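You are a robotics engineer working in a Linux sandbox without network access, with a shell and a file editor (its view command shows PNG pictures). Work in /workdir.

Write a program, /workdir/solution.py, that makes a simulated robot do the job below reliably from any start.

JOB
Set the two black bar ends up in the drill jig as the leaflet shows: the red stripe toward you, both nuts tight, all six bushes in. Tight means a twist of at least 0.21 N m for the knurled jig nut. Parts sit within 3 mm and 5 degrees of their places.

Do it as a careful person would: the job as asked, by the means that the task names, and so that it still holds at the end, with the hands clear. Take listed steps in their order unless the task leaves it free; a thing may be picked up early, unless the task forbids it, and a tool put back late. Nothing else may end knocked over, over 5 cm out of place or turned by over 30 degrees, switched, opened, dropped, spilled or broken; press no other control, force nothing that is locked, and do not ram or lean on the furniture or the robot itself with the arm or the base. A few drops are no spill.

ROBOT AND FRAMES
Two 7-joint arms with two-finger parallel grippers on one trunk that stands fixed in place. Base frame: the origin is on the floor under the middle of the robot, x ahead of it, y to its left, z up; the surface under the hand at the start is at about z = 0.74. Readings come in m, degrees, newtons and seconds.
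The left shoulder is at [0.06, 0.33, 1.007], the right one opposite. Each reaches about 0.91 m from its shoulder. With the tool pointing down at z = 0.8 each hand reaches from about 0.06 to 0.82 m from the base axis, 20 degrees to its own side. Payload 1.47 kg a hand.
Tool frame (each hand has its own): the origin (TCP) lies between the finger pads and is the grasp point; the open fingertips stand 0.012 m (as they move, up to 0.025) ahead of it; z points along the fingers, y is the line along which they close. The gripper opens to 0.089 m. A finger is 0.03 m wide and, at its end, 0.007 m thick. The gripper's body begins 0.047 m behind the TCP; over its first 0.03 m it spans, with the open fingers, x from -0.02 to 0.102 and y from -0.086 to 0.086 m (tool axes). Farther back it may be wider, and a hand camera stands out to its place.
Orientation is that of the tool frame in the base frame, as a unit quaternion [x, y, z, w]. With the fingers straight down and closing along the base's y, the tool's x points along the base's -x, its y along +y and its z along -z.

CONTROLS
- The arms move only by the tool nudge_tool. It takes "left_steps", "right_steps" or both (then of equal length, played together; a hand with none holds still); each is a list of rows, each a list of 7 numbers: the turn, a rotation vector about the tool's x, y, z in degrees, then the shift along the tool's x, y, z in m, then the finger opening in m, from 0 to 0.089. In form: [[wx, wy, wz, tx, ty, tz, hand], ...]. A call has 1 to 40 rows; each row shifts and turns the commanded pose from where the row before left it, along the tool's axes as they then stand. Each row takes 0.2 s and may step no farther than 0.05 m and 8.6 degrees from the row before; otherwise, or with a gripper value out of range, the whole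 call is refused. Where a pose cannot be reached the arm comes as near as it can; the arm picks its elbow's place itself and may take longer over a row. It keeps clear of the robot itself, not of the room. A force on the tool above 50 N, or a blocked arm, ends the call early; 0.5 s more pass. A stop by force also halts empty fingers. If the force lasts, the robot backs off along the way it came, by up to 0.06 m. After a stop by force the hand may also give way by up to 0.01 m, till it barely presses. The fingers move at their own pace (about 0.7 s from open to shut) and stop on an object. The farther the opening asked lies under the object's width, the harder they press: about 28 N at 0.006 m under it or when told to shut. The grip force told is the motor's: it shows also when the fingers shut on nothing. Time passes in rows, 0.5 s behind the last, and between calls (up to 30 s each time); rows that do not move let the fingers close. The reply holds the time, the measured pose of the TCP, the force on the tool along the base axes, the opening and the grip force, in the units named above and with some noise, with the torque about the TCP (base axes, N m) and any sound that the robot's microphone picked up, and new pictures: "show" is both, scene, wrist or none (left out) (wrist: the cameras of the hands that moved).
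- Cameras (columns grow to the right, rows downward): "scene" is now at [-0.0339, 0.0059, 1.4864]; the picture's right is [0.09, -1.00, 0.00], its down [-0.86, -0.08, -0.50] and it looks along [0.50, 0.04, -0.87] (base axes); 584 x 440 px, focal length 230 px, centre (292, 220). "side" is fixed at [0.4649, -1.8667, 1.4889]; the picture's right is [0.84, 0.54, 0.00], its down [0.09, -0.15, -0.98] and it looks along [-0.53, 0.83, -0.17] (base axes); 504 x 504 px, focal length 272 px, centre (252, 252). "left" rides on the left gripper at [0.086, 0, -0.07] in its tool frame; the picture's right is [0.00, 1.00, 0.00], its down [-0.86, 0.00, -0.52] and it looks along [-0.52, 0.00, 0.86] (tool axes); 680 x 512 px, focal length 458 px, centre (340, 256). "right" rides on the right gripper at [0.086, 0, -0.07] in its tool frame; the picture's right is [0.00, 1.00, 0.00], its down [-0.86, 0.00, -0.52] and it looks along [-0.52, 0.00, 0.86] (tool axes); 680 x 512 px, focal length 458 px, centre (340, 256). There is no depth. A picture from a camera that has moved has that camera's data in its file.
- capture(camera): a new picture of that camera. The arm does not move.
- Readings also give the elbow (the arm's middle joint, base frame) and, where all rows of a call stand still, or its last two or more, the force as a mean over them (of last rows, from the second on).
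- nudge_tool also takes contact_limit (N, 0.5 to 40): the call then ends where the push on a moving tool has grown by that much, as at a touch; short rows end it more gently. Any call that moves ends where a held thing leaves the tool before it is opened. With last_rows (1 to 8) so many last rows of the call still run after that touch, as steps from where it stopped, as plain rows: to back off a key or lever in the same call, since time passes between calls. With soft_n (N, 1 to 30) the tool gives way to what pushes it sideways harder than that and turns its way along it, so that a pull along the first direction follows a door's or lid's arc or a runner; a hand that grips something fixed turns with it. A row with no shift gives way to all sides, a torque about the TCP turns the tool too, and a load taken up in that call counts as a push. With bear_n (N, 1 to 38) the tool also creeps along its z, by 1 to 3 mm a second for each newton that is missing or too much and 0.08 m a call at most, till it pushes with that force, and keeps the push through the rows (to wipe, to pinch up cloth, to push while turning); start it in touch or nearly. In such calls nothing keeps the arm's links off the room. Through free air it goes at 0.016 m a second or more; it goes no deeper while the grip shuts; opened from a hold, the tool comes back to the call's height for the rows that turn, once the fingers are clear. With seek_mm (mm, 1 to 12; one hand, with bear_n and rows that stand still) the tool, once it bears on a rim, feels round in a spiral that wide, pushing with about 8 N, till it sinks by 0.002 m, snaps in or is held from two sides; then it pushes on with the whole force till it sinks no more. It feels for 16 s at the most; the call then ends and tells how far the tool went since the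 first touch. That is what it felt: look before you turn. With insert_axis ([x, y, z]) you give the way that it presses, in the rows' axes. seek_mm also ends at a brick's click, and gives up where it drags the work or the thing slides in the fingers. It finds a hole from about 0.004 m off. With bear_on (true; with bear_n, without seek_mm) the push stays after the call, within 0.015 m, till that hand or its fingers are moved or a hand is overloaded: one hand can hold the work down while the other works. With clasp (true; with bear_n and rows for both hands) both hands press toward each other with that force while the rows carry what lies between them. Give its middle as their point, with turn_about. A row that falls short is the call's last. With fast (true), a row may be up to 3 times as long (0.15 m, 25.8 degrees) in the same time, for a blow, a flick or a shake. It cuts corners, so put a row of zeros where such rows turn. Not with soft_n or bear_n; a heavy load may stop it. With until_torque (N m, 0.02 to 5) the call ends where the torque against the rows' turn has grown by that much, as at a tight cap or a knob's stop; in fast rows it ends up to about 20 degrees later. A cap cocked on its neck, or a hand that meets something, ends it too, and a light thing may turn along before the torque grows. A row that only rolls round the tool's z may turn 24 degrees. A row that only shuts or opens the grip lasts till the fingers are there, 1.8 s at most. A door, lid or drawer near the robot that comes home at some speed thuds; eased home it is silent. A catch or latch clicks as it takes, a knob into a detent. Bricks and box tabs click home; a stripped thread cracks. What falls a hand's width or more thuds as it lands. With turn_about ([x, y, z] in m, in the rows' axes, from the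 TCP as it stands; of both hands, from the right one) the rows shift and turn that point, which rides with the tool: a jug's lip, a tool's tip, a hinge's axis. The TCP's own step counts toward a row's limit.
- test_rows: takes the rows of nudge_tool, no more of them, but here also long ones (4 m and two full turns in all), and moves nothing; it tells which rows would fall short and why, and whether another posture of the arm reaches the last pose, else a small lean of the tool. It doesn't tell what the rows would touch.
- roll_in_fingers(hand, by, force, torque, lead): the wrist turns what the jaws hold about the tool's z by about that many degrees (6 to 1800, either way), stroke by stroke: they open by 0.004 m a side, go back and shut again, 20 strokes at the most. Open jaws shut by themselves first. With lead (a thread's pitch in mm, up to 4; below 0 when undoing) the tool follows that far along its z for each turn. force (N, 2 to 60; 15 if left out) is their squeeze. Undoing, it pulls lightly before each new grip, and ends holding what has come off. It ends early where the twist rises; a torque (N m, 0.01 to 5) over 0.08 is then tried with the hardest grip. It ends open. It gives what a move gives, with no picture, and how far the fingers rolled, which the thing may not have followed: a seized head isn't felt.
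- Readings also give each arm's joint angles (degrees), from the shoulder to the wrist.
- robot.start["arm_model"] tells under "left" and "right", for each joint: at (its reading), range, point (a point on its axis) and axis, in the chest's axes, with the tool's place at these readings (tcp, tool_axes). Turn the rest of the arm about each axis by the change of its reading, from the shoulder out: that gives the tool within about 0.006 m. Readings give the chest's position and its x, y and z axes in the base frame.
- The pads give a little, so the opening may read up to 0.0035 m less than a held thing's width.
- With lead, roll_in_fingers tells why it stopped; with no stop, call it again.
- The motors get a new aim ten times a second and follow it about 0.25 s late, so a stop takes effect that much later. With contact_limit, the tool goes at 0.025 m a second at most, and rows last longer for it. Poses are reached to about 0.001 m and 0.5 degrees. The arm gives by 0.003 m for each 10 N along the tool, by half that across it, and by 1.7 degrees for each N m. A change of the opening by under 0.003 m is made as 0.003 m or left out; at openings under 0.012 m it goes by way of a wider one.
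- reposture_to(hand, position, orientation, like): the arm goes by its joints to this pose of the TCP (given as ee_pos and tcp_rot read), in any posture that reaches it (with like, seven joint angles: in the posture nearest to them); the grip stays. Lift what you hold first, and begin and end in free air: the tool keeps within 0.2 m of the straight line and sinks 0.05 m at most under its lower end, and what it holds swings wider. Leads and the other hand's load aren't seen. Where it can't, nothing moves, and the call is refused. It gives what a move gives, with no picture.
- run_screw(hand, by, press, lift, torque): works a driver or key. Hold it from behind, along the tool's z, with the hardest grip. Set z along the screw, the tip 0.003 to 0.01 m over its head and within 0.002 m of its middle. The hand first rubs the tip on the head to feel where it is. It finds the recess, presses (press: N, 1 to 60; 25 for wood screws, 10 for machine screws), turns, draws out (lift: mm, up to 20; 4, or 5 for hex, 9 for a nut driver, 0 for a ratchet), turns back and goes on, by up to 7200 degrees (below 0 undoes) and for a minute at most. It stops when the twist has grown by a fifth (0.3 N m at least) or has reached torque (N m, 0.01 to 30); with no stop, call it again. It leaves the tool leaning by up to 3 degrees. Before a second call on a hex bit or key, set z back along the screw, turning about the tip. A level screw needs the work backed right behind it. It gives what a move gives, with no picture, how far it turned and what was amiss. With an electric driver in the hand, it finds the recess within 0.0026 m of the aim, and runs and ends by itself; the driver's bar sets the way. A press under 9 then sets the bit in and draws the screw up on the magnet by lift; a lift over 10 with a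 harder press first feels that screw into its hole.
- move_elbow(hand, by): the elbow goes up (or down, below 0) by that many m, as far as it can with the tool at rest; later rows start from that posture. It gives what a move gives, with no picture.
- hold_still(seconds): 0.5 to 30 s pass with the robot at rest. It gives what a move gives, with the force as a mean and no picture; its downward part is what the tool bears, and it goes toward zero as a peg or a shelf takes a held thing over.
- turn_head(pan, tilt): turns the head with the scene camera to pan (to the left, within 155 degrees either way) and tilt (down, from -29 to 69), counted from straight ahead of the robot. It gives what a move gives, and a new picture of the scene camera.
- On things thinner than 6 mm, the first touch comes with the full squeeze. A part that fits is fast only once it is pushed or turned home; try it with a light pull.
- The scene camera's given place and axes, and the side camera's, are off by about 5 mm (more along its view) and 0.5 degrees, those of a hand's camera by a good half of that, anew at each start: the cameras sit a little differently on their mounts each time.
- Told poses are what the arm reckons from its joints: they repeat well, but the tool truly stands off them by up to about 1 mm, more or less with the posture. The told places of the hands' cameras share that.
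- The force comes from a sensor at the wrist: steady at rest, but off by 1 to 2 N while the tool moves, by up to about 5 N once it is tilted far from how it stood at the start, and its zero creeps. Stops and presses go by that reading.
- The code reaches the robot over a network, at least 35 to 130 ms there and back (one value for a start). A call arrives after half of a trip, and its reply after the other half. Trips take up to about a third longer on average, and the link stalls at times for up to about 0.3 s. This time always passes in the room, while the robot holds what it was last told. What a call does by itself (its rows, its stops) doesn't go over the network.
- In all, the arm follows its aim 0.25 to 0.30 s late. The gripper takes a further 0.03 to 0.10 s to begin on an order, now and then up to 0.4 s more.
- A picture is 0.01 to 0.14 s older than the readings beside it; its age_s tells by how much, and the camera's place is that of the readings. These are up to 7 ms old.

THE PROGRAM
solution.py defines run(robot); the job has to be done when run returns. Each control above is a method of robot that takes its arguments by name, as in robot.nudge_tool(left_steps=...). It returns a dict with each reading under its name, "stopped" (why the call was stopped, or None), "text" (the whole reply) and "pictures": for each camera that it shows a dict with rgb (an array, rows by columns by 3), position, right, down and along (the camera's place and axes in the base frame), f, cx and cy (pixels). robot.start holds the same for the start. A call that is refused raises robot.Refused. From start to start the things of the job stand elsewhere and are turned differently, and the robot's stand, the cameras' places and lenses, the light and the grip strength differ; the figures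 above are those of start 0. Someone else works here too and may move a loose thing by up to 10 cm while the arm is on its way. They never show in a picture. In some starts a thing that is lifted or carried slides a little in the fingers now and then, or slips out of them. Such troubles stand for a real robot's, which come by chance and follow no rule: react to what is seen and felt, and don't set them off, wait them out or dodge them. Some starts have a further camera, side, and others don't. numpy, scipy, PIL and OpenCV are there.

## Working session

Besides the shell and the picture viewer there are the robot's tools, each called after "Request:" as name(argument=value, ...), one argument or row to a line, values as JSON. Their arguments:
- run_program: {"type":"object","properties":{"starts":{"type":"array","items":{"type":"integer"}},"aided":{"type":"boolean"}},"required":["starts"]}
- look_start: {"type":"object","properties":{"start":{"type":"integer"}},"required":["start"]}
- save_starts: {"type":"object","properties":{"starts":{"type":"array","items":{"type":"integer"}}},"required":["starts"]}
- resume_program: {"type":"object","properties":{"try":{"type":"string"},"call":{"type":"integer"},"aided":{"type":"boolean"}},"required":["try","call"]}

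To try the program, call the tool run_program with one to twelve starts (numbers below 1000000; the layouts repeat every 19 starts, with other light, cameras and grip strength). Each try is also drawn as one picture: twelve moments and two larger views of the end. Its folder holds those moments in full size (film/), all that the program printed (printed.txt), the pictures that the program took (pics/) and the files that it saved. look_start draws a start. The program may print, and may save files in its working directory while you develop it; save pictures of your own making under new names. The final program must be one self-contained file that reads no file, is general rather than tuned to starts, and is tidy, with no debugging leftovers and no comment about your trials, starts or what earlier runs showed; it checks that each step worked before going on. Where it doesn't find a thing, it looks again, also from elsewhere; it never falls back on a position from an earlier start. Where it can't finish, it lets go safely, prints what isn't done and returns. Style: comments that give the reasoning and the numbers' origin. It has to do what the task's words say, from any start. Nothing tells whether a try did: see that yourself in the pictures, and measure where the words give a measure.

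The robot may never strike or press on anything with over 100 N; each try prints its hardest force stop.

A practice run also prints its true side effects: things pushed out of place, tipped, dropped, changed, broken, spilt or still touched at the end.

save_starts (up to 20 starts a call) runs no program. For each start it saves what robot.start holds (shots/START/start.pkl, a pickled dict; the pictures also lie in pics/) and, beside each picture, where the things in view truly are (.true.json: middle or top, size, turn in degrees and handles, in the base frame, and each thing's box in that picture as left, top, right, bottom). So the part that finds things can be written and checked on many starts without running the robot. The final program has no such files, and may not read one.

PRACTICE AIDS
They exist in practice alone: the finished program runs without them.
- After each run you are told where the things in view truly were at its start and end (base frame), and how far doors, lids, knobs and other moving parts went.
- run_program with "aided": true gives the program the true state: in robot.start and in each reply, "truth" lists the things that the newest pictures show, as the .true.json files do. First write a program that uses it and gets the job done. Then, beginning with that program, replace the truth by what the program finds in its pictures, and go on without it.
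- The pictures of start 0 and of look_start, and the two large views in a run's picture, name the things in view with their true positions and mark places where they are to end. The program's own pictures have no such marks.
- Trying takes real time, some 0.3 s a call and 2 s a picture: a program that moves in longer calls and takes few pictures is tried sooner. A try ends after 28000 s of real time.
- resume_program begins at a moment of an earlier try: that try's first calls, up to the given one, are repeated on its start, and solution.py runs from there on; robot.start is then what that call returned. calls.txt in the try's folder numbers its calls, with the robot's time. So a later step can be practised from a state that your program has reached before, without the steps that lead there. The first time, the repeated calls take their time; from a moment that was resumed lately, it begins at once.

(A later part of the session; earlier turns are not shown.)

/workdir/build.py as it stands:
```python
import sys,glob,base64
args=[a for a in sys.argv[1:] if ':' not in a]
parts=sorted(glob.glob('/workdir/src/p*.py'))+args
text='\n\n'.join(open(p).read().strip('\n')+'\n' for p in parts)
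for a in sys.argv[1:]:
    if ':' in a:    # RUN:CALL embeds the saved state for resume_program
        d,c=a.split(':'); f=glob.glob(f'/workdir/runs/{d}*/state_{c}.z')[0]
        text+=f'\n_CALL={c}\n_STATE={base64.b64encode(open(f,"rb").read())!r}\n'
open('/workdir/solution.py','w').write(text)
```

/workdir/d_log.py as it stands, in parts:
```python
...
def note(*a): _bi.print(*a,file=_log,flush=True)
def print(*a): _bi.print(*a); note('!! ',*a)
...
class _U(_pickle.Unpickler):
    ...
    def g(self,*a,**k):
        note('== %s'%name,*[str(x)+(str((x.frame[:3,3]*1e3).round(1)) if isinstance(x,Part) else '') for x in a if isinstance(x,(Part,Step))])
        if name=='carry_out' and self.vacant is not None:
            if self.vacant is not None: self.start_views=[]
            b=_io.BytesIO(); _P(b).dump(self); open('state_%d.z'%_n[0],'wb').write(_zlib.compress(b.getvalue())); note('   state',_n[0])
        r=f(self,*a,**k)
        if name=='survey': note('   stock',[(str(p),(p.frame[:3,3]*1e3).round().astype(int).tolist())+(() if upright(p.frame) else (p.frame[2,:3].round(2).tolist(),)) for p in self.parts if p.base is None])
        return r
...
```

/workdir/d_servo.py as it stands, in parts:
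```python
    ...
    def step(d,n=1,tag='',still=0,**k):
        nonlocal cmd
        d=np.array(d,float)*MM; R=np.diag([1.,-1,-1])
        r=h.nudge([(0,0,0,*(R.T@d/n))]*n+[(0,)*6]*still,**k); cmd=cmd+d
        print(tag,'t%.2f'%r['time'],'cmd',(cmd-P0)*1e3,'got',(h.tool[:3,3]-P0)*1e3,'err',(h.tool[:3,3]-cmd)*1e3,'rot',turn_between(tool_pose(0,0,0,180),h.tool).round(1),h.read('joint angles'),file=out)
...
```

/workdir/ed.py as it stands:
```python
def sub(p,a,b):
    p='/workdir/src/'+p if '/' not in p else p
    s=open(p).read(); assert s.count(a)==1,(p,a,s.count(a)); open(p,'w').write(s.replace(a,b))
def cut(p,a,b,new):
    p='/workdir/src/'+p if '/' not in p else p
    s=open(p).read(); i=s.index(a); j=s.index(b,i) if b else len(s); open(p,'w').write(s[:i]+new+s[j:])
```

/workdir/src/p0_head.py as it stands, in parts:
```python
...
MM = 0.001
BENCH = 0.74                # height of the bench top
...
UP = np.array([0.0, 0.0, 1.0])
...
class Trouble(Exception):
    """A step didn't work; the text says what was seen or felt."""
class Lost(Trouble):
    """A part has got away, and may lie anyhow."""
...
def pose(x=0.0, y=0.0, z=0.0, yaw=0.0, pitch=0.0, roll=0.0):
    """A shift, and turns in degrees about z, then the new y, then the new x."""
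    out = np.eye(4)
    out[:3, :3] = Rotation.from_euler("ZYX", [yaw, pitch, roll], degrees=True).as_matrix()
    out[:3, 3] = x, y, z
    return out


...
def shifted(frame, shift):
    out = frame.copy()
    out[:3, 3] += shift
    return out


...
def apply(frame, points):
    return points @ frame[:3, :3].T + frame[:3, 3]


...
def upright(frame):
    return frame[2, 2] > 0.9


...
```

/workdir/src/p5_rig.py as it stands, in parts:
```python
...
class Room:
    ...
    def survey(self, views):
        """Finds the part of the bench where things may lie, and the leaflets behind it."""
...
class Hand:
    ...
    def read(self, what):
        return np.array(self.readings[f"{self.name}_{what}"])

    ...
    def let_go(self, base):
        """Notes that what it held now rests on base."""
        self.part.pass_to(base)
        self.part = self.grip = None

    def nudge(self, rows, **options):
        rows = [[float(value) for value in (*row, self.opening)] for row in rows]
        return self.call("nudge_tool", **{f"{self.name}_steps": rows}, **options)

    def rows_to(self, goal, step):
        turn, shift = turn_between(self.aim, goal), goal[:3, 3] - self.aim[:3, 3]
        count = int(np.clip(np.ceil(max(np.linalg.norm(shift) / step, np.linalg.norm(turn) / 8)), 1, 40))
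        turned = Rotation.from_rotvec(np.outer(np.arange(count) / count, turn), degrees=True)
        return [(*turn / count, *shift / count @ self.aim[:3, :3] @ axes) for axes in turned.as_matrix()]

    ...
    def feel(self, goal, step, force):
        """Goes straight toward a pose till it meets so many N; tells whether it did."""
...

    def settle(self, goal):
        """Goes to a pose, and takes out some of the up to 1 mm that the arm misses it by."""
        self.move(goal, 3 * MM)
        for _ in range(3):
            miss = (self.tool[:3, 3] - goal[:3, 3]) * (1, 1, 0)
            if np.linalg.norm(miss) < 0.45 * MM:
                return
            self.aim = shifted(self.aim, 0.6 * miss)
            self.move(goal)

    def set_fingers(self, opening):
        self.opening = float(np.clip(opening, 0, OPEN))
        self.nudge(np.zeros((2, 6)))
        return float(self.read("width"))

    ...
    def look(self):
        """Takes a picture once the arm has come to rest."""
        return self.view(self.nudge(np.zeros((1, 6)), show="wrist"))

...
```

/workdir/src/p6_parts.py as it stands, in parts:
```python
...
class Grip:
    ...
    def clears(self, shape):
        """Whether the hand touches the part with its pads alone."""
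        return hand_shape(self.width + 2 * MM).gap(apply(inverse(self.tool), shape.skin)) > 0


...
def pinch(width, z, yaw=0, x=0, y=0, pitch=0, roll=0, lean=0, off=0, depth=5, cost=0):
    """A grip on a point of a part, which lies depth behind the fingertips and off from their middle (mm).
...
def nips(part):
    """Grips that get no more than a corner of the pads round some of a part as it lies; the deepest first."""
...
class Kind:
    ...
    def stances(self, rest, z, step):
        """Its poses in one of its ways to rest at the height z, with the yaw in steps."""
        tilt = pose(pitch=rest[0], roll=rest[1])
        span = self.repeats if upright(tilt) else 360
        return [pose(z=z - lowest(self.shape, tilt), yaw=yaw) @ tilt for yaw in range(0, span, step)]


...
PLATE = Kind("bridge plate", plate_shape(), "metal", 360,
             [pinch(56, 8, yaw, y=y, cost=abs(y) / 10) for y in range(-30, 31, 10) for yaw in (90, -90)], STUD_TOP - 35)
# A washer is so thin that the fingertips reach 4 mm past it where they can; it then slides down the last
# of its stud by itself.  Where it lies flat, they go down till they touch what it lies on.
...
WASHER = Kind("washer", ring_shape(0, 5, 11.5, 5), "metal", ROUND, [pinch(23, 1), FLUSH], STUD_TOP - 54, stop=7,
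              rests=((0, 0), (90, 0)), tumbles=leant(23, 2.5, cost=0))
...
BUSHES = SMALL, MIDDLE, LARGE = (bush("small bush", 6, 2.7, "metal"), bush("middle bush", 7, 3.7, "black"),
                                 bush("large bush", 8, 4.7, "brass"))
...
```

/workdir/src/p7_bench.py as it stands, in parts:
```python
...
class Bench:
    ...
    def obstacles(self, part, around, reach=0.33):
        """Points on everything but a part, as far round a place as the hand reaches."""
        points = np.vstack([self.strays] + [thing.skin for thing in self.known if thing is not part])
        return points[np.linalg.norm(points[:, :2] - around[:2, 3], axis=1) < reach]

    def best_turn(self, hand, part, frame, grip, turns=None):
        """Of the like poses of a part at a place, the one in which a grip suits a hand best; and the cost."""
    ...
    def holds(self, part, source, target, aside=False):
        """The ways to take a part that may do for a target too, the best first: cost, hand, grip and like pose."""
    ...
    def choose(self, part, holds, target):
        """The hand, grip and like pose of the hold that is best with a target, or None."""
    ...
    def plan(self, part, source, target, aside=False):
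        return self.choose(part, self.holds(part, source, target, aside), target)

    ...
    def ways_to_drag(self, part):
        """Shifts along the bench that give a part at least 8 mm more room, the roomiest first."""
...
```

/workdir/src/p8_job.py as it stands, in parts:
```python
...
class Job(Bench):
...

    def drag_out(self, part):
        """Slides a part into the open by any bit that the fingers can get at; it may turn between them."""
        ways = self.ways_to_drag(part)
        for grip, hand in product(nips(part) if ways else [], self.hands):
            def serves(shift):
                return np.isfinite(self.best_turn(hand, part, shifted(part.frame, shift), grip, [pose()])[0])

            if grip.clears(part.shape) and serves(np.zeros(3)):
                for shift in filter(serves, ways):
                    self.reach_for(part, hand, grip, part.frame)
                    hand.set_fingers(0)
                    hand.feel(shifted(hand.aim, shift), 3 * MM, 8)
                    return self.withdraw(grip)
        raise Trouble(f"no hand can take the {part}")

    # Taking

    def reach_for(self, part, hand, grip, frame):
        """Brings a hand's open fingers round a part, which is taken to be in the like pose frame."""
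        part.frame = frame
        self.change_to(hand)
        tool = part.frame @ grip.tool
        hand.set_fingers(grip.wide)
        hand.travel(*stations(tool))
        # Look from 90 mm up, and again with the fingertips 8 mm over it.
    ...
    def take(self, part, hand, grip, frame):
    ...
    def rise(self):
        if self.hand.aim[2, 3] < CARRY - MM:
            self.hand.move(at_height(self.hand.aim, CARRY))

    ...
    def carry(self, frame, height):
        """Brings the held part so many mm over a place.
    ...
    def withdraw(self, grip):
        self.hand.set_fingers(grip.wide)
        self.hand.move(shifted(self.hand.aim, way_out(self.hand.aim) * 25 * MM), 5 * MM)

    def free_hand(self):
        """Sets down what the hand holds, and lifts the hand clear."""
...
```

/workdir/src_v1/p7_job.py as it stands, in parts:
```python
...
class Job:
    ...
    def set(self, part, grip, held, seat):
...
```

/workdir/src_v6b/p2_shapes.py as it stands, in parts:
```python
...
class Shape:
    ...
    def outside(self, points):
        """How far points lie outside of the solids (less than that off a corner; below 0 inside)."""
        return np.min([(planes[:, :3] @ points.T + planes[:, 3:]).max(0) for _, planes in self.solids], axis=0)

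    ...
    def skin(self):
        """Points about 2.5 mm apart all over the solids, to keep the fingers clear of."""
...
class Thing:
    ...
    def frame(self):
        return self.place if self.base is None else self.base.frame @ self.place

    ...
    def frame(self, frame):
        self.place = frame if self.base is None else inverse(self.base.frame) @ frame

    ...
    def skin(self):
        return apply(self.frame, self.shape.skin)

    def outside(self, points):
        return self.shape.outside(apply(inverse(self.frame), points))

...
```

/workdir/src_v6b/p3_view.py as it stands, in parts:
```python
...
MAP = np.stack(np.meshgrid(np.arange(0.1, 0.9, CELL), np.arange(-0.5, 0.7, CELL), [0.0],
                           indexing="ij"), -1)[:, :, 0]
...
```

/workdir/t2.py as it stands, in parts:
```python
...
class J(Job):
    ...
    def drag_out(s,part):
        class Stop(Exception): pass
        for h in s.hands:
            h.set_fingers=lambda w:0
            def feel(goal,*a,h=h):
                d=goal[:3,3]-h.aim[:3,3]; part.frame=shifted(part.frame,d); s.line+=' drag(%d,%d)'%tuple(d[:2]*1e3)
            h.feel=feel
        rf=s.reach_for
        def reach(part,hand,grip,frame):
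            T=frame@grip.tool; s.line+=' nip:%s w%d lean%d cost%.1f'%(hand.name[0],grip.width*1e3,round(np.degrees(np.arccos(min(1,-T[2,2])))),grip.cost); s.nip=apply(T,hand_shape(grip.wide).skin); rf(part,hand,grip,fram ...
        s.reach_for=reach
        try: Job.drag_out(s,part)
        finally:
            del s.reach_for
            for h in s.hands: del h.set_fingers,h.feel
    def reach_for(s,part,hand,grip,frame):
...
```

Request:
run_program(
  starts=[58,62],
  aided=true,
)

```text
start 58: the program ran to its end; ended at 81 s after 40 calls; force stops 0; side effects: none; picture: runs/021_start58/film.png
truly, at the start (base frame, m): jig bridge plate middle [0.339, 0.088, 0.746], turned -87.0 degrees; jig spigot middle [0.266, 0.274, 0.77], turned -96.0 degrees; jig saddle middle [0.571, 0.064, 0.754], turned -120.0 degrees; black bar end middle [0.491, 0.427, 0.763], turned 20.0 degrees; jig sleeve middle [0.374, 0.349, 0.757], turned 151.0 degrees; thick washer middle [0.271, 0.329, 0.772], turned -96.0 degrees; large drill bush middle [0.253, 0.145, 0.762], turned -96.0 degrees; jig spigot middle [0.237, -0.024, 0.77], turned -96.0 degrees; jig saddle middle [0.331, -0.108, 0.754], turned 63.0 degrees; black bar end middle [0.478, -0.093, 0.763], turned 2.0 degrees; jig sleeve middle [0.458, -0.011, 0.757], turned -145.0 degrees; thick washer middle [0.231, -0.079, 0.772], turned -96.0 degrees; large drill bush middle [0.249, 0.105, 0.762], turned -96.0 degrees; knurled jig nut middle [0.365, 0.284, 0.748], turned -74.0 degrees; knurled jig nut middle [0.302, -0.189, 0.748], turned 82.0 degrees; jig parts block middle [0.251, 0.125, 0.757], turned -96.0 degrees
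truly, at the end (base frame, m): jig bridge plate middle [0.34, 0.093, 0.746], turned -88.0 degrees; jig spigot middle [0.266, 0.274, 0.77], turned -96.0 degrees; jig saddle middle [0.571, 0.064, 0.754], turned -120.0 degrees; black bar end middle [0.491, 0.427, 0.763], turned 20.0 degrees; jig sleeve middle [0.374, 0.349, 0.757], turned 151.0 degrees; thick washer middle [0.271, 0.329, 0.772], turned -96.0 degrees; large drill bush middle [0.253, 0.145, 0.762], turned -96.0 degrees; middle drill bush middle [0.257, 0.185, 0.762], turned -96.0 degrees; jig spigot middle [0.237, -0.024, 0.77], turned -96.0 degrees; jig saddle middle [0.331, -0.108, 0.754], turned 63.0 degrees; black bar end middle [0.478, -0.093, 0.763], turned 2.0 degrees; jig sleeve middle [0.458, -0.011, 0.757], turned -145.0 degrees; thick washer middle [0.231, -0.079, 0.772], turned -96.0 degrees; large drill bush middle [0.249, 0.105, 0.762], turned -96.0 degrees; middle drill bush middle [0.245, 0.065, 0.762], turned -96.0 degrees; small drill bush middle [0.241, 0.025, 0.762], turned -96.0 degrees
2 (0, 0.025, 0) [([339.0, 88.0, 746.0], -87.0)] [([340.0, 93.0, 746.0], -88.0)] [-0.1 -0.2  1.8] [ 0. -2.  3.]
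Giving up, since the bridge plate isn't where it was.  Not done: put in the left spigot; put in the right spigot; put in the left saddle; put in the right saddle; put in the left bar end; put in the right bar end; put in the left sleeve; put in the right sleeve; put in the bridge plate; put in the left washer; put in the right washer; put in the left nut; put in the right nut; tighten the left nut; tighten the right nut; tighten the left nut; put in the left small bush; put in the right small bush; put in the left middle bush; put in the right middle bush; put in the left large bush; put in the right large bush.

start 62: the program ran to its end; ended at 68 s after 27 calls; force stops 0; side effects: none; picture: runs/021_start62/film.png
truly, at the start (base frame, m): jig bridge plate middle [0.341, 0.123, 0.746], turned -92.0 degrees; jig saddle middle [0.327, -0.016, 0.754], turned -9.0 degrees; black bar end middle [0.376, 0.368, 0.763], turned -65.0 degrees; jig sleeve middle [0.472, 0.208, 0.757], turned 116.0 degrees; jig spigot middle [0.248, -0.11, 0.77], turned -93.0 degrees; jig saddle middle [0.595, 0.02, 0.754], turned -57.0 degrees; black bar end middle [0.492, -0.163, 0.763], turned -142.0 degrees; jig sleeve middle [0.291, -0.229, 0.757], turned 84.0 degrees; knurled jig nut middle [0.504, 0.294, 0.748], turned 97.0 degrees; knurled jig nut middle [0.341, -0.076, 0.748], turned 113.0 degrees; wooden spindle middle [0.34, -0.29, 0.776], turned -90.0 degrees; jig parts block middle [0.255, 0.04, 0.757], turned -93.0 degrees; stripped bar end middle [0.486, -0.284, 0.761], turned -180.0 degrees; jig leaflet middle [0.746, 0.09, 0.873], turned -87.0 degrees; wooden spindle middle [0.34, -0.355, 0.776], turned -90.0 degrees; masking cap middle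 [0.265, -0.314, 0.748], turned -90.0 degrees
truly, at the end (base frame, m): jig bridge plate middle [0.324, 0.194, 0.746], turned -91.0 degrees; jig spigot middle [0.261, 0.19, 0.77], turned -93.0 degrees; jig saddle middle [0.327, -0.016, 0.754], turned -9.0 degrees; black bar end middle [0.376, 0.368, 0.763], turned -65.0 degrees; jig sleeve middle [0.472, 0.208, 0.757], turned 116.0 degrees; large drill bush middle [0.256, 0.06, 0.762], turned -93.0 degrees; middle drill bush middle [0.257, 0.1, 0.762], turned -93.0 degrees; small drill bush middle [0.259, 0.14, 0.762], turned -93.0 degrees; jig spigot middle [0.248, -0.11, 0.77], turned -93.0 degrees; jig saddle middle [0.595, 0.02, 0.754], turned -57.0 degrees; black bar end middle [0.492, -0.163, 0.763], turned -142.0 degrees; jig sleeve middle [0.291, -0.229, 0.757], turned 84.0 degrees; thick washer middle [0.246, -0.165, 0.772], turned -93.0 degrees; large drill bush middle [0.254, 0.02, 0.762], turned -93.0 degrees; middle drill bush middle [0.252, -0.02, 0.762], turned -93.0 degrees; small drill bush middle [0.25, -0.06, 0.762], turned -93.0 degrees
Giving up, since the bridge plate isn't where it was.  Not done: put in the left spigot; put in the right spigot; put in the left saddle; put in the right saddle; put in the left bar end; put in the right bar end; put in the left sleeve; put in the right sleeve; put in the bridge plate; put in the left washer; put in the right washer; put in the left nut; put in the right nut; tighten the left nut; tighten the right nut; tighten the left nut; put in the left small bush; put in the right small bush; put in the left middle bush; put in the right middle bush; put in the left large bush; put in the right large bush.
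```

```bash
cd /workdir && cat > e_press.py <<'E'
# dev test: can the plate be slid by pressing on it?
def work(self):
    def truth():
        self.hand.look()
        return [((np.array(t['centre'])*1e3).round(1).tolist(),t.get('turn',t.get('yaw'))) for t in _views[-1][4] if 'bridge' in t['name']]
    for press,d in ((8,(0,.025,0)),(8,(0,-.025,0)),(14,(0,.025,0)),(14,(0,-.025,0)),(14,(.012,0,0)),(20,(-.012,0,0))):
      try:
        self.survey(0)
        part=next(p for p in self.parts if p.kind is PLATE)
        grips=[pinch(30,12,yaw,depth=-.5) for yaw in (0,90,180,270)]
        grip=min(grips,key=lambda g:self.best_turn(self.left,part,part.frame,g)[0]); hand=self.left
        self.reach_for(part,hand,grip,part.frame); a=truth()
        hand.nudge(np.zeros((4,6)),bear_n=press); F=hand.read('force')
        hand.nudge(hand.rows_to(shifted(hand.aim,np.array(d)),3*MM),bear_n=press); F2=hand.read('force'); hand.aim=hand.tool
        self.withdraw(grip); self.rise(); print(press,d,a,truth(),F,F2)
      except Trouble as e: print(e); self.free_hand()
Job.work=work
E
python3 build.py d_log.py e_press.py
```

```text
(no output)
```

Request:
run_program(
  starts=[58,69],
  aided=true,
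)

```text
start 58: the program ran to its end; ended at 325 s after 154 calls; force stops 0; side effects: none; picture: runs/022_start58/film.png
truly, at the start (base frame, m): jig bridge plate middle [0.339, 0.088, 0.746], turned -87.0 degrees; jig spigot middle [0.266, 0.274, 0.77], turned -96.0 degrees; jig saddle middle [0.571, 0.064, 0.754], turned -120.0 degrees; black bar end middle [0.491, 0.427, 0.763], turned 20.0 degrees; jig sleeve middle [0.374, 0.349, 0.757], turned 151.0 degrees; thick washer middle [0.271, 0.329, 0.772], turned -96.0 degrees; large drill bush middle [0.253, 0.145, 0.762], turned -96.0 degrees; jig spigot middle [0.237, -0.024, 0.77], turned -96.0 degrees; jig saddle middle [0.331, -0.108, 0.754], turned 63.0 degrees; black bar end middle [0.478, -0.093, 0.763], turned 2.0 degrees; jig sleeve middle [0.458, -0.011, 0.757], turned -145.0 degrees; thick washer middle [0.231, -0.079, 0.772], turned -96.0 degrees; large drill bush middle [0.249, 0.105, 0.762], turned -96.0 degrees; knurled jig nut middle [0.365, 0.284, 0.748], turned -74.0 degrees; knurled jig nut middle [0.302, -0.189, 0.748], turned 82.0 degrees; jig parts block middle [0.251, 0.125, 0.757], turned -96.0 degrees
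truly, at the end (base frame, m): jig bridge plate middle [0.35, 0.076, 0.746], turned -88.0 degrees; jig spigot middle [0.266, 0.274, 0.77], turned -96.0 degrees; jig saddle middle [0.571, 0.064, 0.754], turned -120.0 degrees; black bar end middle [0.491, 0.427, 0.763], turned 20.0 degrees; jig sleeve middle [0.374, 0.349, 0.757], turned 151.0 degrees; thick washer middle [0.271, 0.329, 0.772], turned -96.0 degrees; large drill bush middle [0.253, 0.145, 0.762], turned -96.0 degrees; jig spigot middle [0.237, -0.024, 0.77], turned -96.0 degrees; jig saddle middle [0.331, -0.108, 0.754], turned 63.0 degrees; black bar end middle [0.478, -0.093, 0.763], turned 2.0 degrees; jig sleeve middle [0.458, -0.011, 0.757], turned -145.0 degrees; thick washer middle [0.231, -0.079, 0.772], turned -96.0 degrees; large drill bush middle [0.249, 0.105, 0.762], turned -96.0 degrees; small drill bush middle [0.241, 0.025, 0.762], turned -96.0 degrees; knurled jig nut middle [0.365, 0.284, 0.748], turned -74.0 degrees; knurled jig nut middle [0.302, -0.189, 0.748], turned 82.0 degrees
8 (0, 0.025, 0) [([339.0, 88.0, 746.0], -87.0)] [([339.0, 108.0, 746.0], -88.0)] [-0.1  0.9  6.8] [ 0.  -4.   7.6]
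8 (0, -0.025, 0) [([339.0, 108.0, 746.0], -88.0)] [([340.0, 85.0, 746.0], -88.0)] [-2.9  2.2  8.1] [0.  3.9 7.2]
14 (0, 0.025, 0) [([340.0, 85.0, 746.0], -88.0)] [([343.0, 106.0, 746.0], -88.0)] [ 0.  -0.8  9.3] [ 0.6 -1.6 14.3]
14 (0, -0.025, 0) [([343.0, 106.0, 746.0], -88.0)] [([348.0, 82.0, 746.0], -88.0)] [-1.7  0.6 12.7] [-1.   4.2 15.8]
14 (0.012, 0, 0) [([348.0, 82.0, 746.0], -88.0)] [([358.0, 80.0, 746.0], -88.0)] [-0.7  2.2 11.3] [-1.1  0.5 12.6]
the left hand was stopped: stopped in row 3 (left hand): the held thing left the tool; the commanded pose is now the measured one

start 69: the program ran to its end; ended at 325 s after 154 calls; force stops 0; side effects: none; picture: runs/022_start69/film.png
truly, at the start (base frame, m): jig bridge plate middle [0.379, 0.159, 0.746], turned -96.0 degrees; jig saddle middle [0.444, 0.308, 0.754], turned -89.0 degrees; black bar end middle [0.393, 0.447, 0.763], turned -113.0 degrees; jig sleeve middle [0.602, 0.155, 0.757], turned -104.0 degrees; jig saddle middle [0.509, 0.002, 0.754], turned -42.0 degrees; black bar end middle [0.539, -0.077, 0.763], turned 164.0 degrees; jig sleeve middle [0.614, 0.079, 0.757], turned -156.0 degrees; knurled jig nut middle [0.577, 0.339, 0.748], turned -176.0 degrees; knurled jig nut middle [0.383, 0.02, 0.748], turned 79.0 degrees; wooden spindle middle [0.39, -0.19, 0.776], turned -90.0 degrees; stripped bar end middle [0.536, -0.184, 0.761], turned -180.0 degrees; wooden spindle middle [0.39, -0.255, 0.776], turned -90.0 degrees; stripped bar end middle [0.536, -0.25, 0.761], turned -180.0 degrees; jig parts block middle [0.299, 0.183, 0.757], turned -91.0 degrees; jig leaflet middle [0.787, 0.075, 0.873], turned -86.0 degrees
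truly, at the end (base frame, m): jig bridge plate middle [0.398, 0.148, 0.746], turned -97.0 degrees; jig spigot middle [0.301, 0.333, 0.77], turned -91.0 degrees; jig saddle middle [0.444, 0.308, 0.754], turned -89.0 degrees; black bar end middle [0.393, 0.447, 0.763], turned -113.0 degrees; jig sleeve middle [0.602, 0.155, 0.757], turned -104.0 degrees; large drill bush middle [0.299, 0.203, 0.762], turned -91.0 degrees; middle drill bush middle [0.3, 0.243, 0.762], turned -91.0 degrees; small drill bush middle [0.3, 0.283, 0.762], turned -91.0 degrees; jig spigot middle [0.297, 0.033, 0.77], turned -91.0 degrees; jig saddle middle [0.509, 0.002, 0.754], turned -42.0 degrees; black bar end middle [0.539, -0.077, 0.763], turned 164.0 degrees; jig sleeve middle [0.614, 0.079, 0.757], turned -156.0 degrees; thick washer middle [0.297, -0.022, 0.772], turned -91.0 degrees; large drill bush middle [0.299, 0.163, 0.762], turned -91.0 degrees; middle drill bush middle [0.298, 0.123, 0.762], turned -91.0 degrees; small drill bush middle [0.298, 0.083, 0.762], turned -91.0 degrees
8 (0, 0.025, 0) [([379.0, 159.0, 746.0], -96.0)] [([381.0, 177.0, 746.0], -97.0)] [-0.7  0.6  6.5] [-0.9 -2.8  8. ]
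8 (0, -0.025, 0) [([381.0, 177.0, 746.0], -97.0)] [([380.0, 154.0, 746.0], -97.0)] [1.1 1.  4.7] [0.3 1.3 6.7]
14 (0, 0.025, 0) [([380.0, 154.0, 746.0], -97.0)] [([385.0, 174.0, 746.0], -97.0)] [-2.6  2.  11.8] [-1.4 -5.4 12.1]
14 (0, -0.025, 0) [([385.0, 174.0, 746.0], -97.0)] [([391.0, 151.0, 746.0], -97.0)] [-1.6  1.2 11.4] [ 0.2  5.2 12.4]
14 (0.012, 0, 0) [([391.0, 151.0, 746.0], -97.0)] [([401.0, 149.0, 746.0], -97.0)] [-1.4  1.7 11.7] [-2.7 -1.  13. ]
20 (-0.012, 0, 0) [([401.0, 149.0, 746.0], -97.0)] [([398.0, 148.0, 746.0], -97.0)] [-1.2  0.2 17.9] [-0.3 -0.2  0.1]
```

```bash
cd /workdir && export OPENBLAS_NUM_THREADS=1 && python3 - <<'E'
from ed import *
cut('p8_job.py','''    def drag_out(self, part):''','''    # Taking
''','''    def drag_out(self, part):
        """Slides a part into the open: the plate by pressing on it, any other by what the fingers can nip of it."""
        ways, pressing = self.ways_to_drag(part), part.kind is PLATE and upright(part.frame)

        def serves(hand, grip, shift):
            return np.isfinite(self.best_turn(hand, part, shifted(part.frame, shift), grip, [pose()])[0])

        for grip, hand in product(PRESSES if pressing else nips(part), self.hands):
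            if ways and grip.clears(part.shape) and serves(hand, grip, np.zeros(3)):
                for shift in (shift for shift in ways if serves(hand, grip, shift)):
                    self.reach_for(part, hand, grip, part.frame)
                    if pressing:
                        hand.wipe(shift, 12)
                    else:
                        hand.set_fingers(0)     # it may turn between them, to any width
                        hand.feel(shifted(hand.aim, shift), 3 * MM, 8)
                    return self.withdraw(grip)
        raise Trouble(f"no hand can take the {part}")

''')
sub('p5_rig.py','''    def settle(self, goal):''','''    def wipe(self, shift, force):
        """Presses on what lies just below with so many N, and slides along."""
        self.nudge([*np.zeros((4, 6)), *self.rows_to(shifted(self.aim, shift), 3 * MM)], bear_n=force)
        self.aim = self.tool

    def settle(self, goal):''')
sub('p6_parts.py','''# A washer is so thin''','''# The fingertips have more friction than the bench, so from 8 N on the plate slides along under them.
PRESSES = [pinch(30, 12, yaw, depth=-0.5) for yaw in range(0, 360, 90)]
# A washer is so thin''')
s=open('t2.py').read()
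s=s.replace("            h.feel=feel\n","            h.feel=feel; h.wipe=lambda d,f,h=h,feel=feel: feel(shifted(h.aim,d))\n").replace("del h.set_fingers,h.feel","del h.set_fingers,h.feel,h.wipe")
open('t2.py','w').write(s)
E
cat > e_hem.py <<'E'
# dev test of the recovery: sets some parts down hard by the jig or the block
_bring=Job.bring; _done=set(); _rng=[None]; _SEED=1
_P={'bridge plate':.8,'small bush':.5,'middle bush':.3,'large bush':.3,'washer':.3,'nut':.25,'sleeve':.25,'saddle':.2,'spigot':.2}
def bring(self,step):
    if _rng[0] is None: _rng[0]=np.random.default_rng([_SEED,int(abs(self.jig.frame[0,3]*1e3)),int(abs(self.jig.frame[1,3]*1e3))])
    r=_rng[0]; kind=step.kind; mine=[p for p in self.parts if p.kind is kind]
    if id(step) in _done or not mine: return _bring(self,step)
    _done.add(id(step))
    if r.random()>_P.get(kind.name,0): return _bring(self,step)
    part=max(mine,key=lambda p:p.frame[1,3]); O=self.obstacles(part,self.jig.frame,1); tree=cKDTree(O); target=(self.plate if kind in BUSHES else self.jig).frame@step.seat
    if kind is PLATE:
        for _ in range(3000):
            shift=np.r_[r.uniform(-.08,.08,2),0]; sk=part.skin[::20]; g=tree.query(np.linspace(sk,sk+shift,12))[0].min(1)
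            if .003<g[-1]<.008 and g.min()>.003 and not self.plan(part,shifted(part.frame,shift),target):
                note('== HEM',step,(shift*1e3).round()); self.ways_to_drag=lambda p:[shift]
                try: self.drag_out(part)
                finally: del self.ways_to_drag
                raise Lost('test: slid')
        return _bring(self,step)
    rest=kind.rests[0 if kind is WASHER or r.random()<.2 else 1]; H=None; n=0
    for _ in range(20000):
        th=self.jig if r.random()<.7 else self.block; c=apply(th.frame,np.r_[r.uniform(-.09,.09),r.uniform(-.22,.22),0])*(1,1,0)
        F=shifted(pose(yaw=r.uniform(0,360))@kind.stances(rest,BENCH,360)[0],c); sk=apply(F,kind.shape.skin[::5])
        if not(.001<th.outside(sk).min()<.005 and tree.query(sk)[0].min()>.001 and self.room.area[np.linalg.norm(MAP-c,axis=2)<.025].all()): continue
        n+=1
        if n>25: break
        if n<18 and self.holds(part,F,kind.stances(kind.rests[0],BENCH,360)[0],True): continue
        H=H or self.holds(part,part.frame,shifted(F,UP*.02),True)
        for h in (.012,.022,.035):
            choice=self.choose(part,H,shifted(F,UP*h))
            if choice:
                note('== HEM',step,(sk.mean(0)*1e3).round(),h,n); self.take(part,*choice); self.carry(shifted(F,UP*h),0)
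                self.hand.let_go(None); self.withdraw(choice[1]); raise Lost('test: set down')
    return _bring(self,step)
Job.bring=bring
E
python3 t26.py 342 369 s58 177; python3 build.py d_log.py e_hem.py; awk 'length>120' src/*.py
```

```text
342 L11 moved bridge plate (0, 0) (397,24) gap 13 ok  nip:l w30 lean0 cost0.0 drag(25,0) bri:l6 ['the bridge plate was hemmed in, and has '] 4s
369 L15 moved bridge plate (0, 0) (402,50) gap 9 ok  nip:l w30 lean0 cost0.0 drag(24,-6) bri:l6 ['the bridge plate was hemmed in, and has '] 4s
s58 ok  nip:l w30 lean0 cost0.0 drag(-12,-7) bri:l2 ['the bridge plate was hemmed in, and has '] 3s
177 L9 moved bridge plate (0, 0) (404,50) gap 8 ok  nip:l w30 lean0 cost0.0 drag(-29,51) bri:l6 ['the bridge plate was hemmed in, and has '] 3s
```

Request:
run_program(
  starts=[58,62,69,49,53],
)

```text
start 58: the program crashed; ended at 85 s after 40 calls; force stops 0; side effects: none; picture: runs/023_start58/film.png
truly, at the start (base frame, m): jig bridge plate middle [0.339, 0.088, 0.746], turned -87.0 degrees; jig spigot middle [0.266, 0.274, 0.77], turned -96.0 degrees; jig saddle middle [0.571, 0.064, 0.754], turned -120.0 degrees; black bar end middle [0.491, 0.427, 0.763], turned 20.0 degrees; jig sleeve middle [0.374, 0.349, 0.757], turned 151.0 degrees; thick washer middle [0.271, 0.329, 0.772], turned -96.0 degrees; large drill bush middle [0.253, 0.145, 0.762], turned -96.0 degrees; jig spigot middle [0.237, -0.024, 0.77], turned -96.0 degrees; jig saddle middle [0.331, -0.108, 0.754], turned 63.0 degrees; black bar end middle [0.478, -0.093, 0.763], turned 2.0 degrees; jig sleeve middle [0.458, -0.011, 0.757], turned -145.0 degrees; thick washer middle [0.231, -0.079, 0.772], turned -96.0 degrees; large drill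 bush middle [0.249, 0.105, 0.762], turned -96.0 degrees; knurled jig nut middle [0.365, 0.284, 0.748], turned -74.0 degrees; knurled jig nut middle [0.302, -0.189, 0.748], turned 82.0 degrees; jig parts block middle [0.251, 0.125, 0.757], turned -96.0 degrees
truly, at the end (base frame, m): jig bridge plate middle [0.339, 0.088, 0.746], turned -87.0 degrees; jig spigot middle [0.42, 0.145, 0.768], turned -167.0 degrees; jig saddle middle [0.571, 0.064, 0.754], turned -120.0 degrees; black bar end middle [0.491, 0.427, 0.763], turned 20.0 degrees; jig sleeve middle [0.374, 0.349, 0.757], turned 151.0 degrees; thick washer middle [0.271, 0.329, 0.772], turned -96.0 degrees; large drill bush middle [0.253, 0.145, 0.762], turned -96.0 degrees; jig spigot middle [0.237, -0.024, 0.77], turned -96.0 degrees; jig saddle middle [0.331, -0.108, 0.754], turned 63.0 degrees; black bar end middle [0.478, -0.093, 0.763], turned 2.0 degrees; jig sleeve middle [0.458, -0.011, 0.757], turned -145.0 degrees; thick washer middle [0.231, -0.079, 0.772], turned -96.0 degrees; large drill bush middle [0.249, 0.105, 0.762], turned -96.0 degrees; small drill bush middle [0.241, 0.025, 0.762], turned -96.0 degrees; knurled jig nut middle [0.365, 0.284, 0.748], turned -74.0 degrees; knurled jig nut middle [0.302, -0.189, 0.748], turned 82.0 degrees
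Traceback (most recent call last):
  File "solution.py", line 1982, in run
    try: _run(robot)
         ~~~~^^^^^^^
  File "solution.py", line 1898, in run
    job.work()
    ~~~~~~~~^^
  File "solution.py", line 1569, in work
    self.carry_out(self.todo[0])
    ~~~~~~~~~~~~~~^^^^^^^^^^^^^^
  File "solution.py", line 1956, in g
    b=_io.BytesIO(); _P(b).dump(self); open('state_%d.z'%_n[0],'wb').write(_zlib.compress(b.getvalue())); note('   state',_n[0])
                     ~~^^^
TypeError: 'dict' object is not callable

start 62: the program crashed; ended at 111 s after 49 calls; force stops 0; side effects: none; picture: runs/023_start62/film.png
truly, at the start (base frame, m): jig bridge plate middle [0.341, 0.123, 0.746], turned -92.0 degrees; jig saddle middle [0.327, -0.016, 0.754], turned -9.0 degrees; black bar end middle [0.376, 0.368, 0.763], turned -65.0 degrees; jig sleeve middle [0.472, 0.208, 0.757], turned 116.0 degrees; jig spigot middle [0.248, -0.11, 0.77], turned -93.0 degrees; jig saddle middle [0.595, 0.02, 0.754], turned -57.0 degrees; black bar end middle [0.492, -0.163, 0.763], turned -142.0 degrees; jig sleeve middle [0.291, -0.229, 0.757], turned 84.0 degrees; knurled jig nut middle [0.504, 0.294, 0.748], turned 97.0 degrees; knurled jig nut middle [0.341, -0.076, 0.748], turned 113.0 degrees; wooden spindle middle [0.34, -0.29, 0.776], turned -90.0 degrees; jig parts block middle [0.255, 0.04, 0.757], turned -93.0 degrees; stripped bar end middle [0.486, -0.284, 0.761], turned -180.0 degrees; jig leaflet middle [0.746, 0.09, 0.873], turned -87.0 degrees; wooden spindle middle [0.34, -0.355, 0.776], turned -90.0 degrees; masking cap middle [0.265, -0.314, 0.748], turned -90.0 degrees
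truly, at the end (base frame, m): jig bridge plate middle [0.341, 0.123, 0.746], turned -92.0 degrees; jig spigot middle [0.42, 0.095, 0.768], turned -105.0 degrees; jig saddle middle [0.327, -0.016, 0.754], turned -9.0 degrees; black bar end middle [0.376, 0.368, 0.763], turned -65.0 degrees; jig sleeve middle [0.472, 0.208, 0.757], turned 116.0 degrees; thick washer middle [0.264, 0.245, 0.772], turned -93.0 degrees; middle drill bush middle [0.257, 0.1, 0.762], turned -93.0 degrees; small drill bush middle [0.259, 0.14, 0.762], turned -93.0 degrees; jig spigot middle [0.248, -0.11, 0.77], turned -93.0 degrees; jig saddle middle [0.595, 0.02, 0.754], turned -57.0 degrees; black bar end middle [0.492, -0.163, 0.763], turned -142.0 degrees; jig sleeve middle [0.291, -0.229, 0.757], turned 84.0 degrees; thick washer middle [0.246, -0.165, 0.772], turned -93.0 degrees; large drill bush middle [0.254, 0.02, 0.762], turned -93.0 degrees; middle drill bush middle [0.252, -0.02, 0.762], turned -93.0 degrees; small drill bush middle [0.25, -0.06, 0.762], turned -93.0 degrees
Traceback (most recent call last):
  File "solution.py", line 1982, in run
    try: _run(robot)
         ~~~~^^^^^^^
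  File "solution.py", line 1898, in run
    job.work()
    ~~~~~~~~^^
  File "solution.py", line 1569, in work
    self.carry_out(self.todo[0])
    ~~~~~~~~~~~~~~^^^^^^^^^^^^^^
  File "solution.py", line 1956, in g
    b=_io.BytesIO(); _P(b).dump(self); open('state_%d.z'%_n[0],'wb').write(_zlib.compress(b.getvalue())); note('   state',_n[0])
                     ~~^^^
TypeError: 'dict' object is not callable

start 69: the program crashed; ended at 112 s after 62 calls; force stops 0; side effects: none; picture: runs/023_start69/film.png
truly, at the start (base frame, m): jig bridge plate middle [0.379, 0.159, 0.746], turned -96.0 degrees; jig saddle middle [0.444, 0.308, 0.754], turned -89.0 degrees; black bar end middle [0.393, 0.447, 0.763], turned -113.0 degrees; jig sleeve middle [0.602, 0.155, 0.757], turned -104.0 degrees; jig saddle middle [0.509, 0.002, 0.754], turned -42.0 degrees; black bar end middle [0.539, -0.077, 0.763], turned 164.0 degrees; jig sleeve middle [0.614, 0.079, 0.757], turned -156.0 degrees; knurled jig nut middle [0.577, 0.339, 0.748], turned -176.0 degrees; knurled jig nut middle [0.383, 0.02, 0.748], turned 79.0 degrees; wooden spindle middle [0.39, -0.19, 0.776], turned -90.0 degrees; stripped bar end middle [0.536, -0.184, 0.761], turned -180.0 degrees; wooden spindle middle [0.39, -0.255, 0.776], turned -90.0 degrees; stripped bar end middle [0.536, -0.25, 0.761], turned -180.0 degrees; jig parts block middle [0.299, 0.183, 0.757], turned -91.0 degrees; jig leaflet middle [0.787, 0.075, 0.873], turned -86.0 degrees
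truly, at the end (base frame, m): jig bridge plate middle [0.379, 0.159, 0.746], turned -96.0 degrees; jig spigot middle [0.47, 0.195, 0.768], turned 180.0 degrees; jig saddle middle [0.444, 0.308, 0.754], turned -89.0 degrees; black bar end middle [0.393, 0.447, 0.763], turned -113.0 degrees; jig sleeve middle [0.602, 0.155, 0.757], turned -104.0 degrees; jig spigot middle [0.297, 0.033, 0.77], turned -91.0 degrees; jig saddle middle [0.509, 0.002, 0.754], turned -42.0 degrees; black bar end middle [0.539, -0.077, 0.763], turned 164.0 degrees; jig sleeve middle [0.614, 0.079, 0.757], turned -156.0 degrees; thick washer middle [0.297, -0.022, 0.772], turned -91.0 degrees; small drill bush middle [0.298, 0.083, 0.762], turned -91.0 degrees; knurled jig nut middle [0.383, 0.02, 0.748], turned 79.0 degrees; jig parts block middle [0.299, 0.183, 0.757], turned -91.0 degrees; jig leaflet middle [0.787, 0.075, 0.873], turned -86.0 degrees; masking plug middle [0.315, -0.407, 0.758], turned -90.0 degrees; masking plug middle [0.315, -0.361, 0.758], turned -90.0 degrees
Traceback (most recent call last):
  File "solution.py", line 1982, in run
    try: _run(robot)
         ~~~~^^^^^^^
  File "solution.py", line 1898, in run
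    job.work()
    ~~~~~~~~^^
  File "solution.py", line 1569, in work
    self.carry_out(self.todo[0])
    ~~~~~~~~~~~~~~^^^^^^^^^^^^^^
  File "solution.py", line 1956, in g
    b=_io.BytesIO(); _P(b).dump(self); open('state_%d.z'%_n[0],'wb').write(_zlib.compress(b.getvalue())); note('   state',_n[0])
                     ~~^^^
TypeError: 'dict' object is not callable

start 49: the program crashed; ended at 83 s after 40 calls; force stops 0; side effects: none; picture: runs/023_start49/film.png
truly, at the start (base frame, m): jig bridge plate middle [0.421, 0.103, 0.746], turned -93.0 degrees; jig saddle middle [0.537, 0.214, 0.754], turned 46.0 degrees; black bar end middle [0.486, 0.318, 0.763], turned 164.0 degrees; jig sleeve middle [0.648, 0.199, 0.757], turned -133.0 degrees; large drill bush middle [0.337, 0.122, 0.762], turned -90.0 degrees; middle drill bush middle [0.337, 0.162, 0.762], turned -90.0 degrees; jig spigot middle [0.338, -0.048, 0.77], turned -90.0 degrees; jig saddle middle [0.68, 0.089, 0.754], turned -119.0 degrees; black bar end middle [0.521, -0.222, 0.763], turned -177.0 degrees; jig sleeve middle [0.665, -0.018, 0.757], turned -149.0 degrees; thick washer middle [0.338, -0.103, 0.772], turned -90.0 degrees; large drill bush middle [0.337, 0.082, 0.762], turned -90.0 degrees; middle drill bush middle [0.337, 0.042, 0.762], turned -90.0 degrees; small drill bush middle [0.337, 0.002, 0.762], turned -90.0 degrees; knurled jig nut middle [0.526, -0.094, 0.748], turned 112.0 degrees; knurled jig nut middle [0.409, -0.157, 0.748], turned -96.0 degrees
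truly, at the end (base frame, m): jig bridge plate middle [0.421, 0.103, 0.746], turned -93.0 degrees; jig spigot middle [0.52, 0.095, 0.768], turned -135.0 degrees; jig saddle middle [0.537, 0.214, 0.754], turned 46.0 degrees; black bar end middle [0.486, 0.318, 0.763], turned 164.0 degrees; jig sleeve middle [0.648, 0.199, 0.757], turned -133.0 degrees; large drill bush middle [0.337, 0.122, 0.762], turned -90.0 degrees; middle drill bush middle [0.337, 0.162, 0.762], turned -90.0 degrees; jig spigot middle [0.338, -0.048, 0.77], turned -90.0 degrees; jig saddle middle [0.68, 0.089, 0.754], turned -119.0 degrees; black bar end middle [0.521, -0.222, 0.763], turned -177.0 degrees; jig sleeve middle [0.665, -0.018, 0.757], turned -149.0 degrees; thick washer middle [0.338, -0.103, 0.772], turned -90.0 degrees; large drill bush middle [0.337, 0.082, 0.762], turned -90.0 degrees; middle drill bush middle [0.337, 0.042, 0.762], turned -90.0 degrees; small drill bush middle [0.337, 0.002, 0.762], turned -90.0 degrees; knurled jig nut middle [0.526, -0.094, 0.748], turned 112.0 degrees
Traceback (most recent call last):
  File "solution.py", line 1982, in run
    try: _run(robot)
         ~~~~^^^^^^^
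  File "solution.py", line 1898, in run
    job.work()
    ~~~~~~~~^^
  File "solution.py", line 1569, in work
    self.carry_out(self.todo[0])
    ~~~~~~~~~~~~~~^^^^^^^^^^^^^^
  File "solution.py", line 1956, in g
    b=_io.BytesIO(); _P(b).dump(self); open('state_%d.z'%_n[0],'wb').write(_zlib.compress(b.getvalue())); note('   state',_n[0])
                     ~~^^^
TypeError: 'dict' object is not callable

start 53: the program crashed; ended at 86 s after 43 calls; force stops 0; side effects: none; picture: runs/023_start53/film.png
truly, at the start (base frame, m): jig bridge plate middle [0.447, 0.073, 0.746], turned -91.0 degrees; jig saddle middle [0.53, 0.268, 0.754], turned 102.0 degrees; black bar end middle [0.552, 0.347, 0.763], turned -170.0 degrees; jig sleeve middle [0.687, 0.128, 0.757], turned -57.0 degrees; large drill bush middle [0.346, 0.114, 0.762], turned -92.0 degrees; middle drill bush middle [0.347, 0.154, 0.762], turned -92.0 degrees; jig spigot middle [0.341, -0.055, 0.77], turned -92.0 degrees; jig saddle middle [0.379, -0.221, 0.754], turned -2.0 degrees; black bar end middle [0.476, -0.151, 0.763], turned 7.0 degrees; jig sleeve middle [0.443, -0.095, 0.757], turned 27.0 degrees; thick washer middle [0.339, -0.11, 0.772], turned -92.0 degrees; large drill bush middle [0.344, 0.074, 0.762], turned -92.0 degrees; middle drill bush middle [0.343, 0.034, 0.762], turned -92.0 degrees; small drill bush middle [0.342, -0.006, 0.762], turned -92.0 degrees; knurled jig nut middle [0.67, 0.0, 0.748], turned 155.0 degrees; knurled jig nut middle [0.629, -0.202, 0.748], turned 80.0 degrees
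truly, at the end (base frame, m): jig bridge plate middle [0.447, 0.073, 0.746], turned -91.0 degrees; jig spigot middle [0.52, 0.095, 0.768], turned -165.0 degrees; jig saddle middle [0.53, 0.268, 0.754], turned 102.0 degrees; black bar end middle [0.552, 0.347, 0.763], turned -170.0 degrees; jig sleeve middle [0.687, 0.128, 0.757], turned -57.0 degrees; thick washer middle [0.35, 0.299, 0.772], turned -92.0 degrees; large drill bush middle [0.346, 0.114, 0.762], turned -92.0 degrees; middle drill bush middle [0.347, 0.154, 0.762], turned -92.0 degrees; small drill bush middle [0.348, 0.194, 0.762], turned -92.0 degrees; jig spigot middle [0.341, -0.056, 0.77], turned -92.0 degrees; jig saddle middle [0.379, -0.221, 0.754], turned -2.0 degrees; black bar end middle [0.476, -0.151, 0.763], turned 7.0 degrees; jig sleeve middle [0.443, -0.095, 0.757], turned 27.0 degrees; thick washer middle [0.339, -0.111, 0.772], turned -92.0 degrees; large drill bush middle [0.344, 0.074, 0.762], turned -92.0 degrees; middle drill bush middle [0.343, 0.034, 0.762], turned -92.0 degrees
Traceback (most recent call last):
  File "solution.py", line 1982, in run
    try: _run(robot)
         ~~~~^^^^^^^
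  File "solution.py", line 1898, in run
    job.work()
    ~~~~~~~~^^
  File "solution.py", line 1569, in work
    self.carry_out(self.todo[0])
    ~~~~~~~~~~~~~~^^^^^^^^^^^^^^
  File "solution.py", line 1956, in g
    b=_io.BytesIO(); _P(b).dump(self); open('state_%d.z'%_n[0],'wb').write(_zlib.compress(b.getvalue())); note('   state',_n[0])
                     ~~^^^
TypeError: 'dict' object is not callable
```

```bash
cd /workdir && sed -i 's/_P={/_CHANCE={/; s/_P\.get/_CHANCE.get/' e_hem.py && python3 build.py d_log.py e_hem.py && python3 - <<'E'
import ast,collections
def names(f):
    out=[]
    for n in ast.parse(open(f).read()).body:
        if isinstance(n,(ast.FunctionDef,ast.ClassDef)): out.append(n.name)
        if isinstance(n,ast.Assign): out+=[t.id for t in n.targets if isinstance(t,ast.Name)]
    return set(out)
import glob
S=set().union(*map(names,glob.glob('src/p*.py')))
print('clash',names('e_hem.py')&(names('d_log.py')|S))
E
sed -n '/def drag_out/,/# Taking/p' src/p8_job.py
```

```text
clash set()
    def drag_out(self, part):
        """Slides a part into the open: the plate by pressing on it, any other by what the fingers can nip of it."""
        ways, pressing = self.ways_to_drag(part), part.kind is PLATE and upright(part.frame)

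        def serves(hand, grip, shift):
            return np.isfinite(self.best_turn(hand, part, shifted(part.frame, shift), grip, [pose()])[0])

        for grip, hand in product(PRESSES if pressing else nips(part), self.hands):
            if ways and grip.clears(part.shape) and serves(hand, grip, np.zeros(3)):
                for shift in (shift for shift in ways if serves(hand, grip, shift)):
                    self.reach_for(part, hand, grip, part.frame)
                    if pressing:
                        hand.wipe(shift, 12)
                    else:
                        hand.set_fingers(0)     # it may turn between them, to any width
                        hand.feel(shifted(hand.aim, shift), 3 * MM, 8)
                    return self.withdraw(grip)
        raise Trouble(f"no hand can take the {part}")

    # Taking
```

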